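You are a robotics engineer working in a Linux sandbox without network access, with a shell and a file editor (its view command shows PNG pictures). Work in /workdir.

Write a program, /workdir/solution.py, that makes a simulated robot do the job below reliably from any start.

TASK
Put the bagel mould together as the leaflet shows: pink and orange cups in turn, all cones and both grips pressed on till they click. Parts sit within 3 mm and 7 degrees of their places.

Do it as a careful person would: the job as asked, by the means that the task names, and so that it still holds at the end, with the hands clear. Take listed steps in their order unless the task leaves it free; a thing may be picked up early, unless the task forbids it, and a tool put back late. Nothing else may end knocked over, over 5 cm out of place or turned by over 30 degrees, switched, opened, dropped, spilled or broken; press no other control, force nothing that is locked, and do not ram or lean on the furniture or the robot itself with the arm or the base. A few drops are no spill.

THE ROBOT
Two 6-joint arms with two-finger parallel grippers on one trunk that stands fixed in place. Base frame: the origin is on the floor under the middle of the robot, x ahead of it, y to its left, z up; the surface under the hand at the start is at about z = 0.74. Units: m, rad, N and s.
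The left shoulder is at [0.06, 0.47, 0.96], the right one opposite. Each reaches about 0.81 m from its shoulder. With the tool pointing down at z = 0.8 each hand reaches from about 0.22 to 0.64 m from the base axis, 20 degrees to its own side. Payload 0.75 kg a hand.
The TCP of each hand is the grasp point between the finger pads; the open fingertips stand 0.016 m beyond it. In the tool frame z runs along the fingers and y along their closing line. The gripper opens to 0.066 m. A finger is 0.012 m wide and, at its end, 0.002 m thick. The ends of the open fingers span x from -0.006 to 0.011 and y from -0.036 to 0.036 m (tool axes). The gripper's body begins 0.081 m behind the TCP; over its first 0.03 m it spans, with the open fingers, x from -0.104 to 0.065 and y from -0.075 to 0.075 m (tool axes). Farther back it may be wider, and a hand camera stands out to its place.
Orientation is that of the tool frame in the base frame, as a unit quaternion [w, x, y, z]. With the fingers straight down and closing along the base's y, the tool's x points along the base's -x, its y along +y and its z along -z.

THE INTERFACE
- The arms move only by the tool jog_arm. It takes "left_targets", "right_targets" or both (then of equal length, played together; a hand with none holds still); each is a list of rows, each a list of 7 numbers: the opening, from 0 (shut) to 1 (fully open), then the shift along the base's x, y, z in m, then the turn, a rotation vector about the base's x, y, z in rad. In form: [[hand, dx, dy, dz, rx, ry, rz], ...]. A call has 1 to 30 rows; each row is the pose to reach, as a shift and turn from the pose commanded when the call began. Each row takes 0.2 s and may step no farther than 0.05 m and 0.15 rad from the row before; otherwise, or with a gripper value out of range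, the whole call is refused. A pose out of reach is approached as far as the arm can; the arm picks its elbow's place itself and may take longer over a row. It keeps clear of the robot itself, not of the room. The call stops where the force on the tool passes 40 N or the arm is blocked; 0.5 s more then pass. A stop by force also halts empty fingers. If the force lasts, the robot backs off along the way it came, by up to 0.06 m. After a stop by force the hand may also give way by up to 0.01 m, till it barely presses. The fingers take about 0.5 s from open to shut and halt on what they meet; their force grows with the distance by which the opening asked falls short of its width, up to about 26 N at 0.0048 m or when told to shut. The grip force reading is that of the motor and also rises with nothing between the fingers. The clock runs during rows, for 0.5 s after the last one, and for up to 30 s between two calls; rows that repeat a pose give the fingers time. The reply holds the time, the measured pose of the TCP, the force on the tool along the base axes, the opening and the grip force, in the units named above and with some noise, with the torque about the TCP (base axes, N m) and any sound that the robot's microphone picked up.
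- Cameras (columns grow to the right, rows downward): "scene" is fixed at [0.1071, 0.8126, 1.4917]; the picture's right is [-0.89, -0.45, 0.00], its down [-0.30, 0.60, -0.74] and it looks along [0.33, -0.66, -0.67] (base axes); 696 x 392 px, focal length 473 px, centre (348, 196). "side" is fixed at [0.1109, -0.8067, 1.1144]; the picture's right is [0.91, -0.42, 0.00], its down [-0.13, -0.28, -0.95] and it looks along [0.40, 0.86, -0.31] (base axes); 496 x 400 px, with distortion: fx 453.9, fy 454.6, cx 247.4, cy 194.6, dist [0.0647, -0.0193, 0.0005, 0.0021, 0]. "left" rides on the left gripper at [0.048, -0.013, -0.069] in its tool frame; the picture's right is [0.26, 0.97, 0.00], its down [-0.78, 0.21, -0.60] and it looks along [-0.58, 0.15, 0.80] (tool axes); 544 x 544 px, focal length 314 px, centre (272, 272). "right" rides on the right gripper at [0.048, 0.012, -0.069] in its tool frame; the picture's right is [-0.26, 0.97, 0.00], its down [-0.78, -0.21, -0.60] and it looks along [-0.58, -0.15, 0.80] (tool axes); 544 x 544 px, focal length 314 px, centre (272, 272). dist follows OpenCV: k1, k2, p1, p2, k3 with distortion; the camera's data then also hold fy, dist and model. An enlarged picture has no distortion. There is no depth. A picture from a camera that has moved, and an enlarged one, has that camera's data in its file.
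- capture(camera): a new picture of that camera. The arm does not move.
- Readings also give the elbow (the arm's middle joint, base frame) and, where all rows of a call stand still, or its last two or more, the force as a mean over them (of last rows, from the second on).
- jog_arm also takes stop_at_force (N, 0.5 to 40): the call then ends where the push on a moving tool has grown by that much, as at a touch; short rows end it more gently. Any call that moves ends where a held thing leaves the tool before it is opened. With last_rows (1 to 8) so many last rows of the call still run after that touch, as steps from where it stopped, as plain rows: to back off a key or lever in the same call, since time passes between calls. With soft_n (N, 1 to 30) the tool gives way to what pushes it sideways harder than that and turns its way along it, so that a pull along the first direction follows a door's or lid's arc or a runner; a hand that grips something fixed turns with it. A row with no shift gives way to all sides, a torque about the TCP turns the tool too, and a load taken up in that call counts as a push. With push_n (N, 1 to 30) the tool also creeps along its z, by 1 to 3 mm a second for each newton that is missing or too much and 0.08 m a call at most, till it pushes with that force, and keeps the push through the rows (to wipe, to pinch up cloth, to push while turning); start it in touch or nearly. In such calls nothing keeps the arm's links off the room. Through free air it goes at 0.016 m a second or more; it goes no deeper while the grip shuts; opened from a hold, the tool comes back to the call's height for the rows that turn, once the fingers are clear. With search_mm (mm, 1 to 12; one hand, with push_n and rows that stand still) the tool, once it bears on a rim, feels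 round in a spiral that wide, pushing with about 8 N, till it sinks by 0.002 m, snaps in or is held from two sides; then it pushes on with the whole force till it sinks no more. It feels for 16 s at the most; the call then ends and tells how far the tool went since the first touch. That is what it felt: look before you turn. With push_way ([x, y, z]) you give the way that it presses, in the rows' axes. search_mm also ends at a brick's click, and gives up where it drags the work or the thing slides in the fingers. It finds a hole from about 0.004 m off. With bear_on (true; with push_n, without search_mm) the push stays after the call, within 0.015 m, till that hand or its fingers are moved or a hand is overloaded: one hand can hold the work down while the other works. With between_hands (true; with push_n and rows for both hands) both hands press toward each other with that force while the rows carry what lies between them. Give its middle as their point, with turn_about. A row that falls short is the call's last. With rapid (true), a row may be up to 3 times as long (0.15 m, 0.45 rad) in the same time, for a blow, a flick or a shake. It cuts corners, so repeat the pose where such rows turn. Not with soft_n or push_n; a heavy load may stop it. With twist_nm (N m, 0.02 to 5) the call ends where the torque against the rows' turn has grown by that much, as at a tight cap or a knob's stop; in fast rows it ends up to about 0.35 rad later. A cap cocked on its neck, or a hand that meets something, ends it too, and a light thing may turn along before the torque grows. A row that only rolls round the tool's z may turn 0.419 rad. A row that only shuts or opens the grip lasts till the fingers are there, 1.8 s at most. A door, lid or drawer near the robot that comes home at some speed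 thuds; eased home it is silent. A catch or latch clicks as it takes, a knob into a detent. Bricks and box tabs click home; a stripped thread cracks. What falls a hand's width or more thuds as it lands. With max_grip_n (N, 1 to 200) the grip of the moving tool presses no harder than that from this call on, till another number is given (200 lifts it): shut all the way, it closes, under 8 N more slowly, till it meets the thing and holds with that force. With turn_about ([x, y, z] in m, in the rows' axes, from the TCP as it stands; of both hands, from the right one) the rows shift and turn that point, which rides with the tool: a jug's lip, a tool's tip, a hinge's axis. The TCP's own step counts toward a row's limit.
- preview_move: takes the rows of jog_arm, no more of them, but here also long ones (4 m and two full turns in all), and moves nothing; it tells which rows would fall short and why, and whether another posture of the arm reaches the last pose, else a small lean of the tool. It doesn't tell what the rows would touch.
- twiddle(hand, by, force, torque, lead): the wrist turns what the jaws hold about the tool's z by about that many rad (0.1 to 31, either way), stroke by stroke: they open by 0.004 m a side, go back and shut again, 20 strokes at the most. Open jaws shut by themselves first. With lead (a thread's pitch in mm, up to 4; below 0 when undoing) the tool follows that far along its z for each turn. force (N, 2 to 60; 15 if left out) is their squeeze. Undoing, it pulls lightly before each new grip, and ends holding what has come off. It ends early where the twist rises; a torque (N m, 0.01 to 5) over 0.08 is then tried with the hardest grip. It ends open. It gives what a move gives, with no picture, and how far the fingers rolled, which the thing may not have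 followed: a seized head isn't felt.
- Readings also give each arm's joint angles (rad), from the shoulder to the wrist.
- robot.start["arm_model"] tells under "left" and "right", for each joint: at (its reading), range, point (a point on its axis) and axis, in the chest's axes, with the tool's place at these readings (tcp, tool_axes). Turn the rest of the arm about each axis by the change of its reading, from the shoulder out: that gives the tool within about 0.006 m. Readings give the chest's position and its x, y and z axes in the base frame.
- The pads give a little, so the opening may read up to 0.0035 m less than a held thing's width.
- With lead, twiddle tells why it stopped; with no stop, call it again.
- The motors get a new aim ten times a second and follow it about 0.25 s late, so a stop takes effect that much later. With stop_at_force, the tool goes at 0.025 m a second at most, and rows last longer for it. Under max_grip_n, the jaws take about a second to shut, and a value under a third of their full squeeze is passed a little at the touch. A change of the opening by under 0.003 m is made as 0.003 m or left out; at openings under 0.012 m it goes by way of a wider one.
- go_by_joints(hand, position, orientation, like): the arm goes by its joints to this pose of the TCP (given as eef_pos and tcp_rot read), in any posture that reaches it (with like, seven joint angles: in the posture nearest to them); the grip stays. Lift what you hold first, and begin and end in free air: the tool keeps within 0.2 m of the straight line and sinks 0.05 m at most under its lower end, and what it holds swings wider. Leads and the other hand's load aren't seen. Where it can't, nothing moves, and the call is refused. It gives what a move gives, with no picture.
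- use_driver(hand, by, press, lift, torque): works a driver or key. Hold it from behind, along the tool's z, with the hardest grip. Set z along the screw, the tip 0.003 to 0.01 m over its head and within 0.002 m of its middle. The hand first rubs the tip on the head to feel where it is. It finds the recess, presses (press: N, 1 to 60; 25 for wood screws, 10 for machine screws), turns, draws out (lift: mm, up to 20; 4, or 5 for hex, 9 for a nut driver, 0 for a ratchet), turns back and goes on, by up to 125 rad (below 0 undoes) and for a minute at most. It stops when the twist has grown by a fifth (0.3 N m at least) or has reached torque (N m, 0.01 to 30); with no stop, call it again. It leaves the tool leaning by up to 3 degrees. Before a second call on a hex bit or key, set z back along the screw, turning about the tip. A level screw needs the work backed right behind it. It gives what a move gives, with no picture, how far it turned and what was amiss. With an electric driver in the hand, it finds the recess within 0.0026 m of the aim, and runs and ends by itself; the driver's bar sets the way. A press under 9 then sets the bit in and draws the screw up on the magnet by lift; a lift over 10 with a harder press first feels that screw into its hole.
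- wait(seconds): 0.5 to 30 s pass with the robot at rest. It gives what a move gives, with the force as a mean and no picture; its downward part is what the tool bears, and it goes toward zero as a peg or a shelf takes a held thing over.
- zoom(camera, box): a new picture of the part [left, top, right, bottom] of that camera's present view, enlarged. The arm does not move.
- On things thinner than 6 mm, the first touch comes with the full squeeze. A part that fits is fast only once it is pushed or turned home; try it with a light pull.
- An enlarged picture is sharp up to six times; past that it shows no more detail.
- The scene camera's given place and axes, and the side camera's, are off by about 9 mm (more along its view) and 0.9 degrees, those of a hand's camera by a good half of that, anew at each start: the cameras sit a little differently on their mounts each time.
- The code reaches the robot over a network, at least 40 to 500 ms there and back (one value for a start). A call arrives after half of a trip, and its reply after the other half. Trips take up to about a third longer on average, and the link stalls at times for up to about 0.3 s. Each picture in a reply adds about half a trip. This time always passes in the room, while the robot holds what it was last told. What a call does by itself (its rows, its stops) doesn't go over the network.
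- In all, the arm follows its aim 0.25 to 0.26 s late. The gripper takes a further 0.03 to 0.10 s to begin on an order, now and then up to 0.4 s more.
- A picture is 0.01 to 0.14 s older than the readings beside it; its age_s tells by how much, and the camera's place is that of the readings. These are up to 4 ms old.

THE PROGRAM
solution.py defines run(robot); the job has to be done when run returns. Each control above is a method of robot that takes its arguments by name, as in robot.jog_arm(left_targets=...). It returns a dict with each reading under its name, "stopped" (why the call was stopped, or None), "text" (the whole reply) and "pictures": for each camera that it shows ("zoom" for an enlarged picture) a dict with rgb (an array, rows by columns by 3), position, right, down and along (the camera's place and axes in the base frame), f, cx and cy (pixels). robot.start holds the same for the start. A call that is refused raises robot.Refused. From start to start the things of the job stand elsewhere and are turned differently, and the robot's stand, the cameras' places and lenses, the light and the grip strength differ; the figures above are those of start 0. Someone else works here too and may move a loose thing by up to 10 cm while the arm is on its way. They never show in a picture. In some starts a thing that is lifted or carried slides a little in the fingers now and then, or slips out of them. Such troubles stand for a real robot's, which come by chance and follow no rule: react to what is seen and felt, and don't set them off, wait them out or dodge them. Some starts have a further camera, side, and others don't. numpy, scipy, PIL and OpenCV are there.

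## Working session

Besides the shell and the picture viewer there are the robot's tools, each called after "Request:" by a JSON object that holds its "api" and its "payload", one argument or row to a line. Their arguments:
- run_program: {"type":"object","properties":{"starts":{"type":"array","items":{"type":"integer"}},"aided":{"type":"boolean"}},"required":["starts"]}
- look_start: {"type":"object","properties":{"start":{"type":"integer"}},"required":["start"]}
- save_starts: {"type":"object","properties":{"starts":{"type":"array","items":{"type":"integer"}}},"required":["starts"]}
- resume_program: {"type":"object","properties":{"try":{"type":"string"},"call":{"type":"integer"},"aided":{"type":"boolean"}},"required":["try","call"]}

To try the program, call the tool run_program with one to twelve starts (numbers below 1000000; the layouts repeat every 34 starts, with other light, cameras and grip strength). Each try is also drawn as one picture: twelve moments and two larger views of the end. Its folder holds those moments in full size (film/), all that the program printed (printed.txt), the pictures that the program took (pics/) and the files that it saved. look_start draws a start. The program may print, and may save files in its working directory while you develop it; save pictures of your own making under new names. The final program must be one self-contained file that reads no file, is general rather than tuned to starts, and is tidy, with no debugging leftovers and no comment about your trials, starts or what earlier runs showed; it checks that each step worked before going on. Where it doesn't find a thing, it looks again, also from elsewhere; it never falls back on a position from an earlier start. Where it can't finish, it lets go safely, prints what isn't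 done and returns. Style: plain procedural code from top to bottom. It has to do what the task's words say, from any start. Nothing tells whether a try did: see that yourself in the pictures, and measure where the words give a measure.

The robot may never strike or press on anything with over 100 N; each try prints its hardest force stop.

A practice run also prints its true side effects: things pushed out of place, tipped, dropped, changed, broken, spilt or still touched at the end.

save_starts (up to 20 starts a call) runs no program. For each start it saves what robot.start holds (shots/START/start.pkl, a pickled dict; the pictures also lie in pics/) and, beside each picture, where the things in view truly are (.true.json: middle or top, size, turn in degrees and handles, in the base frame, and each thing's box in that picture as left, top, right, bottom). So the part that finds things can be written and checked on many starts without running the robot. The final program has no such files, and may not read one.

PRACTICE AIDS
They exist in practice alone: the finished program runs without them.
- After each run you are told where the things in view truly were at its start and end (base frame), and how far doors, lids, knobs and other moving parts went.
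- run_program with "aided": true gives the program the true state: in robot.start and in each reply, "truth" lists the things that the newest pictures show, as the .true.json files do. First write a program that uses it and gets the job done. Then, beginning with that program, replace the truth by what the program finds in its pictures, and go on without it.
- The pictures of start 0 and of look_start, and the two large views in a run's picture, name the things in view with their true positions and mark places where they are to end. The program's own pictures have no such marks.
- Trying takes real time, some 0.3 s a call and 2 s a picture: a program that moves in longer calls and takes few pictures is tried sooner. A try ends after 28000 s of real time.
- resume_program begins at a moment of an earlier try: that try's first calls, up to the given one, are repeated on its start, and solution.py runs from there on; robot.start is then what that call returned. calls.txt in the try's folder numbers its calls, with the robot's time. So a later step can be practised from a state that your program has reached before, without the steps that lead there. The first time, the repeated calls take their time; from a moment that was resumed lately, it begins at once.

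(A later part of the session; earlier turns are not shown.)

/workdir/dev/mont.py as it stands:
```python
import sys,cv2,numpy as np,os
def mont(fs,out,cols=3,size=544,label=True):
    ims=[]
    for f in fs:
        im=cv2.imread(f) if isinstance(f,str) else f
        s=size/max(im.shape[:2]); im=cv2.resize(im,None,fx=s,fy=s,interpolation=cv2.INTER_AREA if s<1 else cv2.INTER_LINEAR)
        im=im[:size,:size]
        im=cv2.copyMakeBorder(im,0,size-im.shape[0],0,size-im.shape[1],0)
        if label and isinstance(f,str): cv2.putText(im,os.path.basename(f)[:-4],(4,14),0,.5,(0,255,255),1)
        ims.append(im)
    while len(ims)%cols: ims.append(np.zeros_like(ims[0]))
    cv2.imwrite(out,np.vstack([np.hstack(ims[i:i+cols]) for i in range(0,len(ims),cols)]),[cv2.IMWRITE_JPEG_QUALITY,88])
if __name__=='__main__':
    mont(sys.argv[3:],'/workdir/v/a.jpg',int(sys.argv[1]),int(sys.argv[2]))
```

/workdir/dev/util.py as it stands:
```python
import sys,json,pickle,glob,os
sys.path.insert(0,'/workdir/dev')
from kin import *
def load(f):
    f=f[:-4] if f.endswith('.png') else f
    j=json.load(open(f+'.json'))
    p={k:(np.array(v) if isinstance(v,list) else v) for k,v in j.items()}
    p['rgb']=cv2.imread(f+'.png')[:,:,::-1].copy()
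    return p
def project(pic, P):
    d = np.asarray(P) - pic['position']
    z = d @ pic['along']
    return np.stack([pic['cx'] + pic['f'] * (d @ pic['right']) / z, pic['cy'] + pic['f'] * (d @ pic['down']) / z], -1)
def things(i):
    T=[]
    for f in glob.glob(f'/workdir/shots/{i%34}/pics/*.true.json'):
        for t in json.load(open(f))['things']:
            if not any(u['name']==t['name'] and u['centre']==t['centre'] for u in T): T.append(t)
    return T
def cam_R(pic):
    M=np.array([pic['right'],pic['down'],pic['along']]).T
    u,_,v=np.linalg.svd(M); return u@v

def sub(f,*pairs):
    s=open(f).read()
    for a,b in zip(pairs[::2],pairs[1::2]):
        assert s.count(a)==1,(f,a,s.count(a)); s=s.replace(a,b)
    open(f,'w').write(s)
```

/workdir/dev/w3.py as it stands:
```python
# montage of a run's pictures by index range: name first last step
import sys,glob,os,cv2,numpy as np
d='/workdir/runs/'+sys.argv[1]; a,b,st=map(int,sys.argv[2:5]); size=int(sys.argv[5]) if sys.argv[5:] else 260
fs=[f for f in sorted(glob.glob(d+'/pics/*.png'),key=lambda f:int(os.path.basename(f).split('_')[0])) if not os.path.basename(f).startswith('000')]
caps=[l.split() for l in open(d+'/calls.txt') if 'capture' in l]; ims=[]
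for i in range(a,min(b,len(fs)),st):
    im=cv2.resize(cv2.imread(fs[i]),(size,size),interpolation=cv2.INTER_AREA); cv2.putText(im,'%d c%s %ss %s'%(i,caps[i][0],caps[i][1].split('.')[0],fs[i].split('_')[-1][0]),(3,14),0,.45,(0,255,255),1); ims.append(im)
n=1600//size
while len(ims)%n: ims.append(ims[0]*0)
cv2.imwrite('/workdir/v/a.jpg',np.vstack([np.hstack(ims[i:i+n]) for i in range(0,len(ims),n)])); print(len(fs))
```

Request:
{"api": "run_program", "payload": {
  "starts": [164,165,166,167,168,169,170,171,172,173,174,175]
}}

```text
start 164: the program ran to its end; ended at 1176 s after 765 calls; force stops 0; side effects: none; picture: runs/029_start164/film.png
truly, at the start (base frame, m): mould frame middle [0.514, -0.017, 0.753], turned -179.0 degrees; pink ring cup middle [0.502, 0.343, 0.754], turned 154.0 degrees; orange ring cup middle [0.62, 0.2, 0.754], turned -109.0 degrees; pink ring cup middle [0.427, 0.512, 0.754], turned 7.0 degrees; orange ring cup middle [0.458, 0.228, 0.754], turned -93.0 degrees; pink ring cup middle [0.713, 0.42, 0.754], turned 120.0 degrees; orange ring cup middle [0.377, 0.349, 0.754], turned -106.0 degrees; centre cone middle [0.364, -0.23, 0.748], turned -5.0 degrees; centre cone middle [0.381, -0.366, 0.748], turned 91.0 degrees; centre cone middle [0.338, -0.306, 0.748], turned 6.0 degrees; centre cone middle [0.565, -0.176, 0.748], turned 45.0 degrees; centre cone middle [0.566, -0.422, 0.748], turned 2.0 degrees; centre cone middle [0.647, -0.147, 0.748], turned 91.0 degrees; end grip middle [0.384, -0.163, 0.748], turned 111.0 degrees; end grip middle [0.421, -0.293, 0.748], turned -68.0 degrees
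truly, at the end (base frame, m): mould frame middle [0.503, 0.037, 0.753], turned -155.0 degrees; pink ring cup middle [0.562, 0.111, 0.757], turned 25.0 degrees; orange ring cup middle [0.598, 0.034, 0.757], turned -147.0 degrees; pink ring cup middle [0.521, -0.002, 0.757], turned -81.0 degrees; orange ring cup middle [0.486, 0.074, 0.757], turned -122.0 degrees; pink ring cup middle [0.41, 0.04, 0.757], turned 96.0 degrees; orange ring cup middle [0.445, -0.037, 0.757], turned 167.0 degrees; centre cone middle [0.598, 0.034, 0.765], turned -38.0 degrees; centre cone middle [0.521, -0.002, 0.765], turned 26.0 degrees; centre cone middle [0.562, 0.111, 0.765], turned -165.0 degrees; centre cone middle [0.445, -0.037, 0.765], turned 161.0 degrees; centre cone middle [0.486, 0.074, 0.765], turned 16.0 degrees; centre cone middle [0.41, 0.04, 0.765], turned -113.0 degrees; end grip middle [0.637, 0.1, 0.765], turned 25.0 degrees; end grip middle [0.369, -0.026, 0.765], turned -155.0 degrees
The mould is complete.

start 165: the program ran to its end; ended at 944 s after 639 calls; force stops 0; side effects: none; picture: runs/029_start165/film.png
truly, at the start (base frame, m): mould frame middle [0.571, 0.061, 0.753], turned -88.0 degrees; pink ring cup middle [0.284, 0.207, 0.754], turned 36.0 degrees; orange ring cup middle [0.421, 0.115, 0.754], turned -177.0 degrees; pink ring cup middle [0.427, 0.356, 0.754], turned -108.0 degrees; orange ring cup middle [0.345, 0.005, 0.754], turned 12.0 degrees; pink ring cup middle [0.642, 0.343, 0.754], turned 73.0 degrees; orange ring cup middle [0.331, 0.427, 0.754], turned 12.0 degrees; centre cone middle [0.347, -0.322, 0.748], turned -144.0 degrees; centre cone middle [0.313, -0.09, 0.748], turned 77.0 degrees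; centre cone middle [0.524, -0.286, 0.748], turned -137.0 degrees; centre cone middle [0.419, -0.111, 0.748], turned 104.0 degrees; centre cone middle [0.493, -0.202, 0.748], turned 17.0 degrees; centre cone middle [0.385, -0.251, 0.748], turned 85.0 degrees; end grip middle [0.334, -0.187, 0.748], turned 135.0 degrees; end grip middle [0.42, -0.327, 0.748], turned -93.0 degrees
truly, at the end (base frame, m): mould frame middle [0.544, 0.062, 0.753], turned -100.0 degrees; pink ring cup middle [0.586, 0.054, 0.757], turned 180.0 degrees; orange ring cup middle [0.503, 0.068, 0.757], turned -157.0 degrees; pink ring cup middle [0.515, 0.152, 0.757], turned -98.0 degrees; orange ring cup middle [0.572, -0.027, 0.757], turned -63.0 degrees; pink ring cup middle [0.489, -0.014, 0.757], turned 49.0 degrees; orange ring cup middle [0.6, 0.137, 0.757], turned 77.0 degrees; centre cone middle [0.503, 0.068, 0.765], turned -159.0 degrees; centre cone middle [0.586, 0.054, 0.765], turned -75.0 degrees; centre cone middle [0.6, 0.137, 0.765], turned -150.0 degrees; centre cone middle [0.572, -0.027, 0.765], turned 56.0 degrees; centre cone middle [0.515, 0.152, 0.765], turned -5.0 degrees; centre cone middle [0.489, -0.014, 0.765], turned 17.0 degrees; end grip middle [0.568, 0.208, 0.765], turned 81.0 degrees; end grip middle [0.519, -0.084, 0.765], turned 81.0 degrees
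A cone slipped out of the fingers and has to be found again.
The mould is complete.

start 166: the program ran to its end; ended at 1008 s after 713 calls; force stops 0; side effects: none; picture: runs/029_start166/film.png
truly, at the start (base frame, m): mould frame middle [0.461, 0.005, 0.753], turned 156.0 degrees; pink ring cup middle [0.302, 0.21, 0.754], turned -15.0 degrees; orange ring cup middle [0.707, 0.288, 0.754], turned -38.0 degrees; pink ring cup middle [0.417, 0.375, 0.754], turned -170.0 degrees; orange ring cup middle [0.434, 0.222, 0.754], turned -46.0 degrees; pink ring cup middle [0.61, 0.322, 0.754], turned -101.0 degrees; orange ring cup middle [0.299, 0.309, 0.754], turned -143.0 degrees; centre cone middle [0.304, -0.19, 0.748], turned -180.0 degrees; centre cone middle [0.312, -0.408, 0.748], turned -32.0 degrees; centre cone middle [0.413, -0.23, 0.748], turned -94.0 degrees; centre cone middle [0.529, -0.182, 0.748], turned 135.0 degrees; centre cone middle [0.34, -0.272, 0.748], turned -77.0 degrees; centre cone middle [0.63, -0.29, 0.748], turned 69.0 degrees; end grip middle [0.408, -0.295, 0.748], turned -117.0 degrees; end grip middle [0.737, -0.317, 0.748], turned -88.0 degrees; leaflet middle [0.778, -0.047, 0.873], turned -92.0 degrees
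truly, at the end (base frame, m): mould frame middle [0.457, 0.004, 0.753], turned 156.0 degrees; pink ring cup middle [0.364, -0.001, 0.757], turned 10.0 degrees; orange ring cup middle [0.398, 0.077, 0.757], turned -107.0 degrees; pink ring cup middle [0.517, -0.07, 0.757], turned -124.0 degrees; orange ring cup middle [0.551, 0.008, 0.757], turned -7.0 degrees; pink ring cup middle [0.474, 0.042, 0.757], turned -137.0 degrees; orange ring cup middle [0.44, -0.034, 0.757], turned -106.0 degrees; centre cone middle [0.398, 0.077, 0.765], turned 14.0 degrees; centre cone middle [0.44, -0.034, 0.765], turned 153.0 degrees; centre cone middle [0.517, -0.07, 0.765], turned 113.0 degrees; centre cone middle [0.551, 0.008, 0.765], turned -14.0 degrees; centre cone middle [0.474, 0.042, 0.765], turned 118.0 degrees; centre cone middle [0.364, -0.001, 0.765], turned 126.0 degrees; end grip middle [0.322, 0.064, 0.765], turned -24.0 degrees; end grip middle [0.592, -0.057, 0.765], turned -24.0 degrees
The mould is complete.

start 167: the program ran to its end; ended at 1076 s after 635 calls; force stops 0; side effects: none; picture: runs/029_start167/film.png
truly, at the start (base frame, m): mould frame middle [0.501, -0.043, 0.753], turned 76.0 degrees; pink ring cup middle [0.371, 0.207, 0.754], turned -64.0 degrees; orange ring cup middle [0.679, 0.234, 0.754], turned 177.0 degrees; pink ring cup middle [0.582, 0.191, 0.754], turned 112.0 degrees; orange ring cup middle [0.496, 0.472, 0.754], turned -35.0 degrees; pink ring cup middle [0.57, 0.31, 0.754], turned -90.0 degrees; orange ring cup middle [0.358, 0.337, 0.754], turned 131.0 degrees; centre cone middle [0.58, -0.271, 0.748], turned 118.0 degrees; centre cone middle [0.691, -0.135, 0.748], turned 131.0 degrees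; centre cone middle [0.387, -0.27, 0.748], turned -16.0 degrees; centre cone middle [0.462, -0.349, 0.748], turned 106.0 degrees; centre cone middle [0.505, -0.366, 0.748], turned -94.0 degrees; centre cone middle [0.461, -0.29, 0.748], turned 158.0 degrees; end grip middle [0.379, -0.344, 0.748], turned -141.0 degrees; end grip middle [0.508, -0.443, 0.748], turned -96.0 degrees
truly, at the end (base frame, m): mould frame middle [0.501, -0.045, 0.753], turned 76.0 degrees; pink ring cup middle [0.542, -0.056, 0.757], turned -10.0 degrees; orange ring cup middle [0.521, -0.136, 0.757], turned 118.0 degrees; pink ring cup middle [0.481, 0.048, 0.757], turned 109.0 degrees; orange ring cup middle [0.563, 0.026, 0.757], turned -35.0 degrees; pink ring cup middle [0.44, -0.116, 0.757], turned -94.0 degrees; orange ring cup middle [0.46, -0.034, 0.757], turned -161.0 degrees; centre cone middle [0.563, 0.026, 0.765], turned 15.0 degrees; centre cone middle [0.44, -0.116, 0.765], turned -47.0 degrees; centre cone middle [0.521, -0.136, 0.765], turned 135.0 degrees; centre cone middle [0.481, 0.048, 0.765], turned 21.0 degrees; centre cone middle [0.46, -0.034, 0.765], turned 118.0 degrees; centre cone middle [0.542, -0.056, 0.765], turned 30.0 degrees; end grip middle [0.465, -0.188, 0.765], turned -103.0 degrees; end grip middle [0.538, 0.099, 0.765], turned -105.0 degrees
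The mould is complete.

start 168: the program ran to its end; ended at 925 s after 568 calls; force stops 0; side effects: none; picture: runs/029_start168/film.png
truly, at the start (base frame, m): mould frame middle [0.411, 0.033, 0.753], turned -178.0 degrees; pink ring cup middle [0.526, 0.198, 0.754], turned 163.0 degrees; orange ring cup middle [0.464, 0.301, 0.754], turned -89.0 degrees; pink ring cup middle [0.55, 0.439, 0.754], turned -112.0 degrees; orange ring cup middle [0.63, 0.165, 0.754], turned 11.0 degrees; pink ring cup middle [0.345, 0.498, 0.754], turned 61.0 degrees; orange ring cup middle [0.329, 0.191, 0.754], turned 43.0 degrees; centre cone middle [0.394, -0.295, 0.748], turned 150.0 degrees; centre cone middle [0.545, -0.282, 0.748], turned 117.0 degrees; centre cone middle [0.324, -0.416, 0.748], turned 137.0 degrees; centre cone middle [0.611, -0.389, 0.748], turned 90.0 degrees; centre cone middle [0.471, -0.333, 0.748], turned 58.0 degrees; centre cone middle [0.317, -0.287, 0.748], turned -30.0 degrees; end grip middle [0.412, -0.186, 0.748], turned 121.0 degrees; end grip middle [0.506, -0.222, 0.748], turned -115.0 degrees
truly, at the end (base frame, m): mould frame middle [0.426, 0.033, 0.753], turned -166.0 degrees; pink ring cup middle [0.436, -0.008, 0.757], turned 118.0 degrees; orange ring cup middle [0.415, 0.074, 0.757], turned -126.0 degrees; pink ring cup middle [0.497, 0.094, 0.757], turned 147.0 degrees; orange ring cup middle [0.355, -0.028, 0.757], turned -30.0 degrees; pink ring cup middle [0.334, 0.054, 0.757], turned 0.0 degrees; orange ring cup middle [0.518, 0.012, 0.757], turned -36.0 degrees; centre cone middle [0.518, 0.012, 0.765], turned 37.0 degrees; centre cone middle [0.415, 0.074, 0.765], turned -16.0 degrees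; centre cone middle [0.334, 0.054, 0.765], turned 114.0 degrees; centre cone middle [0.355, -0.028, 0.765], turned -54.0 degrees; centre cone middle [0.436, -0.008, 0.765], turned -69.0 degrees; centre cone middle [0.497, 0.094, 0.765], turned -45.0 degrees; end grip middle [0.569, 0.069, 0.765], turned 14.0 degrees; end grip middle [0.282, -0.003, 0.765], turned -166.0 degrees
The mould is complete.

start 169: the program ran to its end; ended at 959 s after 634 calls; force stops 0; side effects: none; picture: runs/029_start169/film.png
truly, at the start (base frame, m): mould frame middle [0.495, 0.03, 0.753], turned -90.0 degrees; pink ring cup middle [0.316, 0.212, 0.754], turned -80.0 degrees; orange ring cup middle [0.493, 0.261, 0.754], turned 4.0 degrees; pink ring cup middle [0.342, 0.063, 0.754], turned -154.0 degrees; orange ring cup middle [0.581, 0.284, 0.754], turned -4.0 degrees; pink ring cup middle [0.441, 0.364, 0.754], turned -129.0 degrees; orange ring cup middle [0.338, 0.353, 0.754], turned -22.0 degrees; centre cone middle [0.476, -0.181, 0.748], turned -87.0 degrees; centre cone middle [0.339, -0.132, 0.748], turned 39.0 degrees; centre cone middle [0.282, -0.238, 0.748], turned 152.0 degrees; centre cone middle [0.634, 0.053, 0.748], turned 108.0 degrees; centre cone middle [0.375, -0.304, 0.748], turned -166.0 degrees; centre cone middle [0.543, -0.366, 0.748], turned -13.0 degrees; end grip middle [0.595, -0.182, 0.748], turned -83.0 degrees; end grip middle [0.407, -0.389, 0.748], turned -115.0 degrees
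truly, at the end (base frame, m): mould frame middle [0.491, 0.03, 0.753], turned -90.0 degrees; pink ring cup middle [0.449, 0.114, 0.757], turned -46.0 degrees; orange ring cup middle [0.533, -0.054, 0.757], turned 85.0 degrees; pink ring cup middle [0.449, -0.054, 0.757], turned -165.0 degrees; orange ring cup middle [0.533, 0.114, 0.757], turned -27.0 degrees; pink ring cup middle [0.532, 0.03, 0.757], turned 75.0 degrees; orange ring cup middle [0.448, 0.031, 0.757], turned 15.0 degrees; centre cone middle [0.532, 0.03, 0.765], turned 13.0 degrees; centre cone middle [0.533, 0.114, 0.765], turned 7.0 degrees; centre cone middle [0.449, 0.114, 0.765], turned -71.0 degrees; centre cone middle [0.533, -0.054, 0.765], turned -53.0 degrees; centre cone middle [0.449, -0.054, 0.765], turned 161.0 degrees; centre cone middle [0.448, 0.031, 0.765], turned 67.0 degrees; end grip middle [0.49, 0.178, 0.765], turned 90.0 degrees; end grip middle [0.491, -0.118, 0.765], turned 90.0 degrees
The mould is complete.

start 170: the program ran to its end; ended at 1166 s after 798 calls; force stops 0; side effects: none; picture: runs/029_start170/film.png
truly, at the start (base frame, m): mould frame middle [0.58, 0.071, 0.753], turned -98.0 degrees; pink ring cup middle [0.322, 0.358, 0.754], turned -102.0 degrees; orange ring cup middle [0.727, 0.446, 0.754], turned 180.0 degrees; pink ring cup middle [0.482, 0.409, 0.754], turned 108.0 degrees; orange ring cup middle [0.611, 0.548, 0.754], turned -124.0 degrees; pink ring cup middle [0.43, 0.316, 0.754], turned 93.0 degrees; orange ring cup middle [0.389, 0.161, 0.754], turned -56.0 degrees; centre cone middle [0.594, -0.199, 0.748], turned 176.0 degrees; centre cone middle [0.437, -0.007, 0.748], turned -77.0 degrees; centre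 cone middle [0.418, -0.389, 0.748], turned -95.0 degrees; centre cone middle [0.564, -0.294, 0.748], turned 112.0 degrees; centre cone middle [0.533, -0.139, 0.748], turned -27.0 degrees; centre cone middle [0.592, -0.13, 0.748], turned -12.0 degrees; end grip middle [0.36, 0.008, 0.748], turned -5.0 degrees; end grip middle [0.703, -0.28, 0.748], turned 70.0 degrees
truly, at the end (base frame, m): mould frame middle [0.564, 0.068, 0.753], turned -108.0 degrees; pink ring cup middle [0.55, 0.161, 0.757], turned -52.0 degrees; orange ring cup middle [0.524, 0.08, 0.757], turned 115.0 degrees; pink ring cup middle [0.498, 0.001, 0.757], turned 109.0 degrees; orange ring cup middle [0.63, 0.135, 0.757], turned -132.0 degrees; pink ring cup middle [0.605, 0.055, 0.757], turned -149.0 degrees; orange ring cup middle [0.58, -0.024, 0.757], turned -2.0 degrees; centre cone middle [0.605, 0.055, 0.765], turned -14.0 degrees; centre cone middle [0.63, 0.135, 0.765], turned -179.0 degrees; centre cone middle [0.55, 0.161, 0.765], turned -113.0 degrees; centre cone middle [0.58, -0.024, 0.765], turned 12.0 degrees; centre cone middle [0.498, 0.001, 0.765], turned 49.0 degrees; centre cone middle [0.524, 0.08, 0.765], turned -37.0 degrees; end grip middle [0.519, -0.073, 0.765], turned -108.0 degrees; end grip middle [0.609, 0.209, 0.765], turned 72.0 degrees
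A cone slipped out of the fingers and has to be found again.
The mould is complete.

start 171: the program ran to its end; ended at 1718 s after 938 calls; force stops 0; side effects: none; picture: runs/029_start171/film.png
truly, at the start (base frame, m): mould frame middle [0.481, -0.013, 0.753], turned -87.0 degrees; pink ring cup middle [0.455, 0.463, 0.754], turned 36.0 degrees; orange ring cup middle [0.53, 0.281, 0.754], turned -6.0 degrees; pink ring cup middle [0.424, 0.212, 0.754], turned 3.0 degrees; orange ring cup middle [0.333, 0.118, 0.754], turned -178.0 degrees; pink ring cup middle [0.594, 0.402, 0.754], turned -43.0 degrees; orange ring cup middle [0.324, 0.396, 0.754], turned 163.0 degrees; centre cone middle [0.393, -0.214, 0.748], turned 18.0 degrees; centre cone middle [0.49, -0.365, 0.748], turned 21.0 degrees; centre cone middle [0.285, -0.156, 0.748], turned -138.0 degrees; centre cone middle [0.281, -0.053, 0.748], turned 82.0 degrees; centre cone middle [0.306, 0.003, 0.748], turned 152.0 degrees; centre cone middle [0.354, -0.382, 0.748], turned 113.0 degrees; end grip middle [0.352, -0.271, 0.748], turned 93.0 degrees; end grip middle [0.631, -0.355, 0.748], turned -146.0 degrees
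truly, at the end (base frame, m): mould frame middle [0.471, 0.006, 0.753], turned -84.0 degrees; pink ring cup middle [0.513, 0.009, 0.757], turned 46.0 degrees; orange ring cup middle [0.429, 0.0, 0.757], turned -13.0 degrees; pink ring cup middle [0.419, 0.085, 0.757], turned 6.0 degrees; orange ring cup middle [0.521, -0.073, 0.757], turned 157.0 degrees; pink ring cup middle [0.438, -0.083, 0.757], turned -56.0 degrees; orange ring cup middle [0.504, 0.093, 0.757], turned -69.0 degrees; centre cone middle [0.521, -0.073, 0.765], turned 151.0 degrees; centre cone middle [0.504, 0.093, 0.765], turned -23.0 degrees; centre cone middle [0.419, 0.085, 0.765], turned -40.0 degrees; centre cone middle [0.513, 0.009, 0.765], turned -28.0 degrees; centre cone middle [0.429, 0.0, 0.765], turned -20.0 degrees; centre cone middle [0.438, -0.083, 0.765], turned -16.0 degrees; end grip middle [0.486, -0.142, 0.765], turned 97.0 degrees; end grip middle [0.455, 0.153, 0.765], turned 96.0 degrees
The mould is complete.

start 172: the program ran to its end; ended at 1215 s after 666 calls; force stops 0; side effects: none; picture: runs/029_start172/film.png
truly, at the start (base frame, m): mould frame middle [0.545, 0.062, 0.753], turned 91.0 degrees; pink ring cup middle [0.386, 0.097, 0.754], turned 112.0 degrees; orange ring cup middle [0.478, 0.387, 0.754], turned -173.0 degrees; pink ring cup middle [0.504, 0.284, 0.754], turned -78.0 degrees; orange ring cup middle [0.385, 0.291, 0.754], turned -164.0 degrees; pink ring cup middle [0.67, 0.453, 0.754], turned 83.0 degrees; orange ring cup middle [0.336, 0.389, 0.754], turned 172.0 degrees; centre cone middle [0.343, -0.262, 0.748], turned -108.0 degrees; centre cone middle [0.605, -0.252, 0.748], turned -172.0 degrees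; centre cone middle [0.299, -0.166, 0.748], turned -32.0 degrees; centre cone middle [0.352, -0.01, 0.748], turned -118.0 degrees; centre cone middle [0.489, -0.228, 0.748], turned -117.0 degrees; centre cone middle [0.362, -0.085, 0.748], turned 114.0 degrees; end grip middle [0.431, -0.141, 0.748], turned -55.0 degrees; end grip middle [0.685, -0.172, 0.748], turned -103.0 degrees
truly, at the end (base frame, m): mould frame middle [0.544, 0.063, 0.753], turned 92.0 degrees; pink ring cup middle [0.5, 0.146, 0.757], turned 109.0 degrees; orange ring cup middle [0.588, -0.02, 0.757], turned 93.0 degrees; pink ring cup middle [0.586, 0.065, 0.757], turned -153.0 degrees; orange ring cup middle [0.582, 0.149, 0.757], turned 150.0 degrees; pink ring cup middle [0.505, -0.022, 0.757], turned 15.0 degrees; orange ring cup middle [0.502, 0.061, 0.757], turned 89.0 degrees; centre cone middle [0.505, -0.022, 0.765], turned 41.0 degrees; centre cone middle [0.502, 0.061, 0.765], turned -120.0 degrees; centre cone middle [0.582, 0.149, 0.765], turned 161.0 degrees; centre cone middle [0.5, 0.146, 0.765], turned -127.0 degrees; centre cone middle [0.588, -0.02, 0.765], turned 41.0 degrees; centre cone middle [0.586, 0.065, 0.765], turned -104.0 degrees; end grip middle [0.549, -0.084, 0.765], turned 92.0 degrees; end grip middle [0.539, 0.211, 0.765], turned -88.0 degrees
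The mould is complete.

start 173: the program ran to its end; ended at 2292 s after 1280 calls; force stops 0; side effects: none; picture: runs/029_start173/film.png
truly, at the start (base frame, m): mould frame middle [0.481, 0.082, 0.753], turned 178.0 degrees; pink ring cup middle [0.33, 0.279, 0.754], turned 141.0 degrees; orange ring cup middle [0.617, 0.429, 0.754], turned 101.0 degrees; pink ring cup middle [0.448, 0.318, 0.754], turned -118.0 degrees; orange ring cup middle [0.459, 0.524, 0.754], turned 72.0 degrees; pink ring cup middle [0.614, 0.561, 0.754], turned 59.0 degrees; orange ring cup middle [0.36, 0.507, 0.754], turned 161.0 degrees; centre cone middle [0.362, -0.123, 0.748], turned -32.0 degrees; centre cone middle [0.549, -0.089, 0.748], turned 71.0 degrees; centre cone middle [0.31, -0.061, 0.748], turned -161.0 degrees; centre cone middle [0.282, 0.003, 0.748], turned 7.0 degrees; centre cone middle [0.427, -0.142, 0.748], turned -157.0 degrees; centre cone middle [0.497, -0.167, 0.748], turned 72.0 degrees; end grip middle [0.489, -0.084, 0.748], turned -13.0 degrees; end grip middle [0.303, -0.225, 0.748], turned -146.0 degrees
truly, at the end (base frame, m): mould frame middle [0.462, 0.108, 0.753], turned -172.0 degrees; pink ring cup middle [0.568, 0.561, 0.754], turned 160.0 degrees; orange ring cup middle [0.54, 0.162, 0.757], turned 62.0 degrees; pink ring cup middle [0.552, 0.078, 0.757], turned 142.0 degrees; orange ring cup middle [0.468, 0.066, 0.757], turned -19.0 degrees; pink ring cup middle [0.457, 0.15, 0.757], turned -34.0 degrees; orange ring cup middle [0.373, 0.138, 0.757], turned 162.0 degrees; centre cone middle [0.552, 0.078, 0.765], turned -173.0 degrees; centre cone middle [0.568, 0.561, 0.762], turned -3.0 degrees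; centre cone middle [0.468, 0.066, 0.765], turned -6.0 degrees; centre cone middle [0.54, 0.162, 0.765], turned -133.0 degrees; centre cone middle [0.457, 0.15, 0.765], turned -25.0 degrees; centre cone middle [0.373, 0.138, 0.765], turned -69.0 degrees; end grip middle [0.609, 0.129, 0.765], turned 9.0 degrees; end grip middle [0.316, 0.087, 0.765], turned -172.0 degrees; pumpkin seed jar middle [0.455, -0.83, 0.778], turned -80.0 degrees
Not done: these seats are empty: pink, cone.

start 174: the program ran to its end; ended at 924 s after 636 calls; force stops 0; side effects: none; picture: runs/029_start174/film.png
truly, at the start (base frame, m): mould frame middle [0.415, 0.055, 0.753], turned 98.0 degrees; pink ring cup middle [0.401, 0.35, 0.754], turned -117.0 degrees; orange ring cup middle [0.597, 0.121, 0.754], turned 151.0 degrees; pink ring cup middle [0.339, 0.472, 0.754], turned -112.0 degrees; orange ring cup middle [0.641, 0.414, 0.754], turned 82.0 degrees; pink ring cup middle [0.617, 0.25, 0.754], turned -83.0 degrees; orange ring cup middle [0.289, 0.352, 0.754], turned -14.0 degrees; centre cone middle [0.324, -0.241, 0.748], turned 32.0 degrees; centre cone middle [0.512, -0.178, 0.748], turned -162.0 degrees; centre cone middle [0.431, -0.375, 0.748], turned 40.0 degrees; centre cone middle [0.286, -0.318, 0.748], turned 133.0 degrees; centre cone middle [0.554, -0.395, 0.748], turned -8.0 degrees; centre cone middle [0.555, -0.067, 0.748], turned 108.0 degrees; end grip middle [0.539, -0.281, 0.748], turned 173.0 degrees; end grip middle [0.409, -0.272, 0.748], turned 73.0 degrees
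truly, at the end (base frame, m): mould frame middle [0.414, 0.054, 0.753], turned 98.0 degrees; pink ring cup middle [0.361, 0.132, 0.757], turned -140.0 degrees; orange ring cup middle [0.373, 0.049, 0.757], turned 163.0 degrees; pink ring cup middle [0.456, 0.059, 0.757], turned 101.0 degrees; orange ring cup middle [0.467, -0.024, 0.757], turned 2.0 degrees; pink ring cup middle [0.384, -0.035, 0.757], turned -141.0 degrees; orange ring cup middle [0.444, 0.144, 0.757], turned -74.0 degrees; centre cone middle [0.456, 0.059, 0.765], turned 96.0 degrees; centre cone middle [0.467, -0.024, 0.765], turned -145.0 degrees; centre cone middle [0.444, 0.144, 0.765], turned -42.0 degrees; centre cone middle [0.373, 0.049, 0.765], turned 24.0 degrees; centre cone middle [0.384, -0.035, 0.765], turned 152.0 degrees; centre cone middle [0.361, 0.132, 0.765], turned -32.0 degrees; end grip middle [0.394, 0.201, 0.765], turned -83.0 degrees; end grip middle [0.434, -0.092, 0.765], turned 99.0 degrees
The mould is complete.

start 175: the program ran to its end; ended at 902 s after 599 calls; force stops 0; side effects: none; picture: runs/029_start175/film.png
truly, at the start (base frame, m): mould frame middle [0.515, -0.036, 0.753], turned 101.0 degrees; pink ring cup middle [0.329, 0.394, 0.754], turned 153.0 degrees; orange ring cup middle [0.504, 0.425, 0.754], turned 161.0 degrees; pink ring cup middle [0.406, 0.24, 0.754], turned 134.0 degrees; orange ring cup middle [0.303, 0.266, 0.754], turned 99.0 degrees; pink ring cup middle [0.58, 0.24, 0.754], turned 120.0 degrees; orange ring cup middle [0.325, 0.129, 0.754], turned 153.0 degrees; centre cone middle [0.471, -0.504, 0.748], turned -125.0 degrees; centre cone middle [0.3, -0.499, 0.748], turned -51.0 degrees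; centre cone middle [0.641, -0.241, 0.748], turned -175.0 degrees; centre cone middle [0.371, -0.349, 0.748], turned 112.0 degrees; centre cone middle [0.31, -0.268, 0.748], turned 59.0 degrees; centre cone middle [0.435, -0.314, 0.748], turned 60.0 degrees; end grip middle [0.344, -0.088, 0.748], turned 149.0 degrees; end grip middle [0.572, -0.353, 0.748], turned 96.0 degrees
truly, at the end (base frame, m): mould frame middle [0.515, -0.037, 0.753], turned 100.0 degrees; pink ring cup middle [0.557, -0.03, 0.757], turned -154.0 degrees; orange ring cup middle [0.474, -0.045, 0.757], turned 97.0 degrees; pink ring cup middle [0.488, -0.128, 0.757], turned 85.0 degrees; orange ring cup middle [0.542, 0.053, 0.757], turned -135.0 degrees; pink ring cup middle [0.459, 0.038, 0.757], turned 119.0 degrees; orange ring cup middle [0.572, -0.113, 0.757], turned 114.0 degrees; centre cone middle [0.488, -0.128, 0.765], turned 157.0 degrees; centre cone middle [0.474, -0.045, 0.765], turned 81.0 degrees; centre cone middle [0.459, 0.038, 0.765], turned -14.0 degrees; centre cone middle [0.542, 0.053, 0.765], turned 30.0 degrees; centre cone middle [0.557, -0.03, 0.765], turned 9.0 degrees; centre cone middle [0.572, -0.113, 0.765], turned 15.0 degrees; end grip middle [0.541, -0.183, 0.765], turned 101.0 degrees; end grip middle [0.489, 0.108, 0.765], turned -80.0 degrees
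The mould is complete.
```

```bash
cd /workdir/dev; cat replay.py; cat lab.py | head -60; cat build.sh; cat notes.py; ls /workdir/runs/029_start173
```

```text
# replays a run offline and keeps the program's state at every picture
import sys,os,glob,pickle,copy,numpy as np,cv2
sys.path.insert(0,'/workdir/dev')
from util import load
class Done(BaseException): pass
def replay(name):
    d='/workdir/runs/'+name; cache='/tmp/rp_%s.pkl'%name
    if os.path.exists(cache): return pickle.load(open(cache,'rb'))
    src=open(d+'/solution.py').read().split('LIMIT_S=')[0]; G={}; exec(compile(src,'sol','exec'),G); G['note']=lambda *a:None
    L=pickle.load(open(d+'/log.pkl','rb')); fs=[f for f in sorted(glob.glob(d+'/pics/*.png'),key=lambda f:int(os.path.basename(f).split('_')[0])) if not os.path.basename(f).startswith('000')]
    snaps=[]; st=dict(i=0,p=0)
    class R:
        class Refused(Exception): pass
        start=pickle.load(open(d+'/start.pkl','rb'))
        def __getattr__(s,name):
            def g(**kw):
                if st['i']>=len(L) or L[st['i']][0]!=name: raise Done
                r=dict(L[st['i']][2]); st['i']+=1
                if name in('capture','zoom'):
                    c=list(r['pictures'])[0]; r['pictures']={c:dict(r['pictures'][c],rgb=cv2.imread(fs[st['p']])[:,:,::-1].copy())}; st['p']+=1
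                return r
            return g
    tv=G['take_view']
    def take_view(*a,**k):
        v=tv(*a,**k); w={k:x for k,x in G['world'].items() if k not in('table','room','reserved')}
        snaps.append(dict(call=st['i'],file=fs[st['p']-1],view={k:x for k,x in v.items() if k not in('rgb','features')},state=copy.deepcopy((G['arms'],w)),by=[sys._getframe(i).f_code.co_name for i in (1,2)])); return v
    G['take_view']=take_view
    try: G['run'](R())
    except Done: print('diverged at',st['i'],'of',len(L))
    out=dict(snaps=snaps,maps={k:G['world'].get(k) for k in('table','room','reserved')}); pickle.dump(out,open(cache,'wb')); return out
if __name__=='__main__':
    for n in sys.argv[1:]: replay(n)
# loads the solution's parts and a run's log for offline work
import sys,os,glob,pickle,json,time
sys.path.insert(0,'/workdir/dev')
for _f in ('p1_arm','p2_see','p3_find','p4_plan','p5_job'):
    if os.path.exists(f'/workdir/dev/{_f}.py'): exec(compile(open(f'/workdir/dev/{_f}.py').read(),_f,'exec'))
from util import load,things
from mont import mont
np.set_printoptions(linewidth=200,suppress=True)
def fresh():
    world.clear()
    for h in SIDE: arms[h]=dict(offsets=np.zeros(6),base=np.zeros(3),camera=(MOUNT_PLACE[h],MOUNT_AXES[h]),mount=(MOUNT_PLACE[h],MOUNT_AXES[h]),opening=FULL_GAP,held=None,surveys=0)
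def run_views(folder):
    L=pickle.load(open(f'/workdir/runs/{folder}/log.pkl','rb')); fs=[f for f in sorted(glob.glob(f'/workdir/runs/{folder}/pics/*.png'),key=lambda f:int(os.path.basename(f).split('_')[0])) if not os.path.basename(f).startswith('000')]
    out=[]
    for i,(name,kw,r) in enumerate(L):
        if name in('zoom','capture'):
            f=fs[len(out)]; v=as_view(kw['camera'],load(f)); v.update(file=f,kind=name,call=i); out.append(v)
        else: take_readings(r)
    return out
def draw(view,pose,outline,im=None,col=(0,0,255),k=1):
    im=cv2.resize(view['rgb'][:,:,::-1],None,fx=k,fy=k,interpolation=cv2.INTER_CUBIC) if im is None else im
    L=silhouette(view,pose,outline) if isinstance(outline,list) else outline
    s,n=line_normals(view,pose,L)
    for u,m in zip((s+.5)*k-.5,n):
        if abs(u).max()<5000: cv2.line(im,tuple(np.round(u*16).astype(int)),tuple(np.round((u+2*m)*16).astype(int)),col,1,cv2.LINE_AA,4)
    return im
from replay import replay
NOTES=[]
def note(*a): NOTES.append(a)
def restore(rp,snap):
    import copy
    a,w=copy.deepcopy(snap['state']); arms.clear(); arms.update(a); world.clear(); world.update(w); world.update(rp['maps'])
    return dict(snap['view'],rgb=cv2.imread(snap['file'])[:,:,::-1].copy(),features={})
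#!/bin/bash
# build.sh LIMIT files...
cd /workdir/dev; L=$1; shift
cat "$@" > ../solution.py; { echo "LIMIT_S=$L"; cat guard.py devtools.py; } >> ../solution.py
_NOTES = None
def _last():
    return next((e[2] for e in globals().get('LOG', [])[::-1] if 'left_force' in e[2]), {})
def force(hand): return _last().get(hand + '_force', [0, 0, 0])
def note(*a):
    global _NOTES
    if _NOTES is None: _NOTES = open('notes.txt', 'w')
    def f(x):
        if isinstance(x, (str, bool, np.bool_, int)) or x is None: return str(x)
        x = np.asarray(x, float)
        return ('%.2f' % x) if x.ndim == 0 else '[' + ' '.join('%.1f' % v for v in x.ravel()) + ']'
    _NOTES.write('%d/%.0fs ' % (len(globals().get('LOG', [])), _last().get('time_s', 0)) + ' '.join(f(x) for x in a) + '\n'); _NOTES.flush()
def chosen_seats(): return world['seats']
calls.txt
film
film.png
pics
printed.txt
solution.py
```

View /workdir/runs/029_start173/film.png

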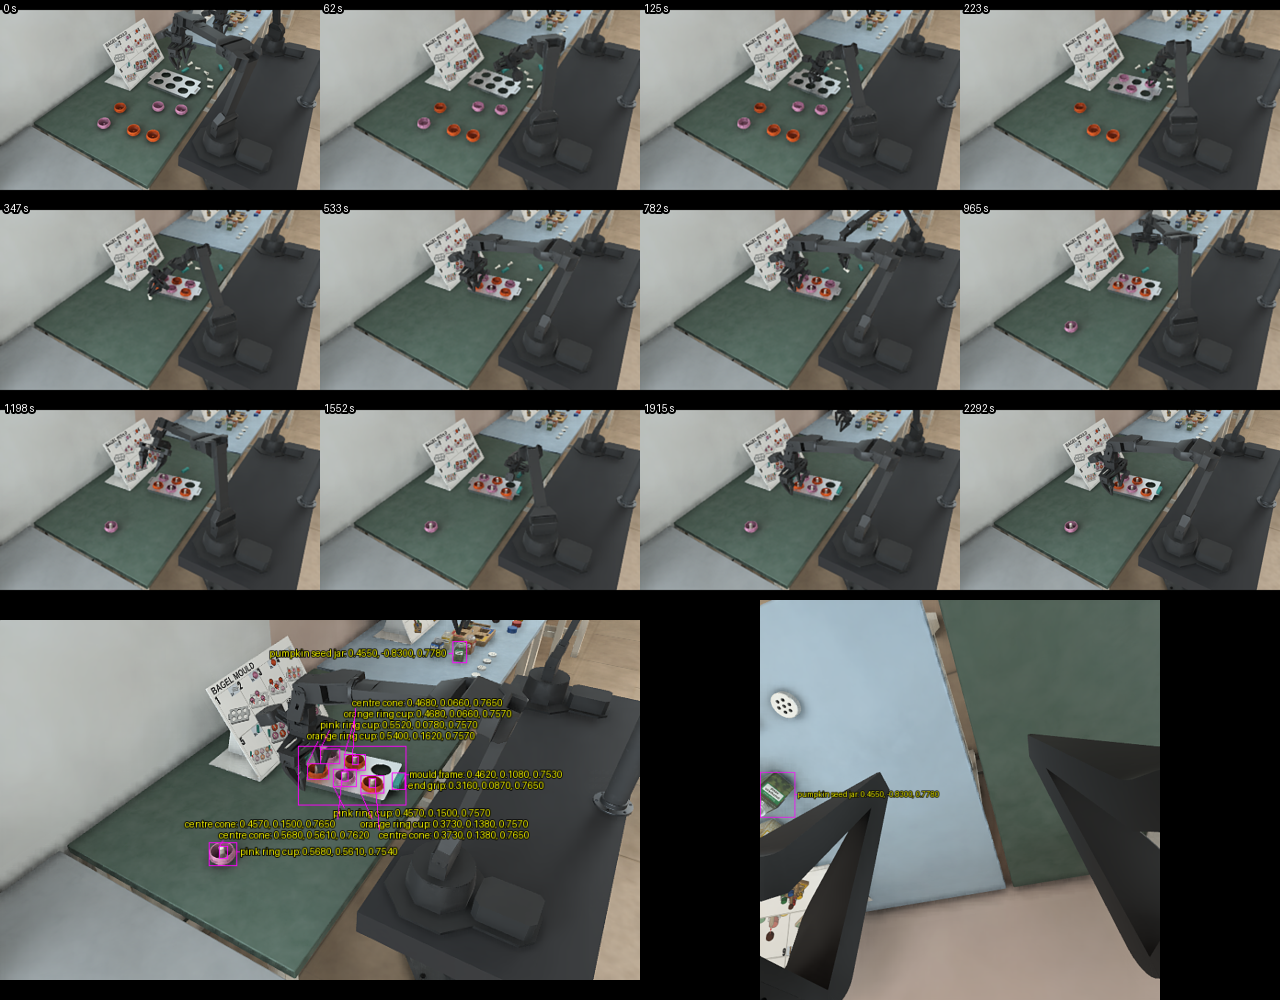

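```bash
cd /workdir/dev; grep capture /workdir/runs/029_start173/calls.txt | awk '{print NR-1, $1, $2}' | awk '$3>770 && $3<1100' | tr '\n' ';'; echo; grep -c capture /workdir/runs/029_start173/calls.txt; a=$(grep capture /workdir/runs/029_start173/calls.txt | awk '$2>790{print NR-1; exit}'); python3 w3.py 029_start173 $a $((a+36)) 1 260
```

```text
90 509 778.4;91 512 785.2;92 521 802.3;93 530 812.6;94 532 814.5;95 541 823.4;96 544 826.4;97 546 829.3;98 549 833.1;99 552 836.9;100 555 840.9;101 558 844.5;102 561 848.2;103 564 851.9;104 567 855.8;105 573 864.9;106 575 868.1;107 578 875.2;108 580 878.4;109 583 888.4;110 587 899.2;111 590 906.5;112 592 909.7;113 595 919.7;114 599 931.1;115 602 940.6;116 605 949.5;117 608 956.8;118 610 960.2;119 613 970.0;120 617 981.1;121 620 988.7;122 622 992.2;123 625 1001.9;124 629 1014.0;125 632 1023.2;126 635 1032.1;127 638 1039.4;128 640 1042.7;129 643 1052.8;130 647 1063.6;131 650 1071.3;132 652 1074.7;133 655 1084.8;134 659 1096.6;
284
284
```

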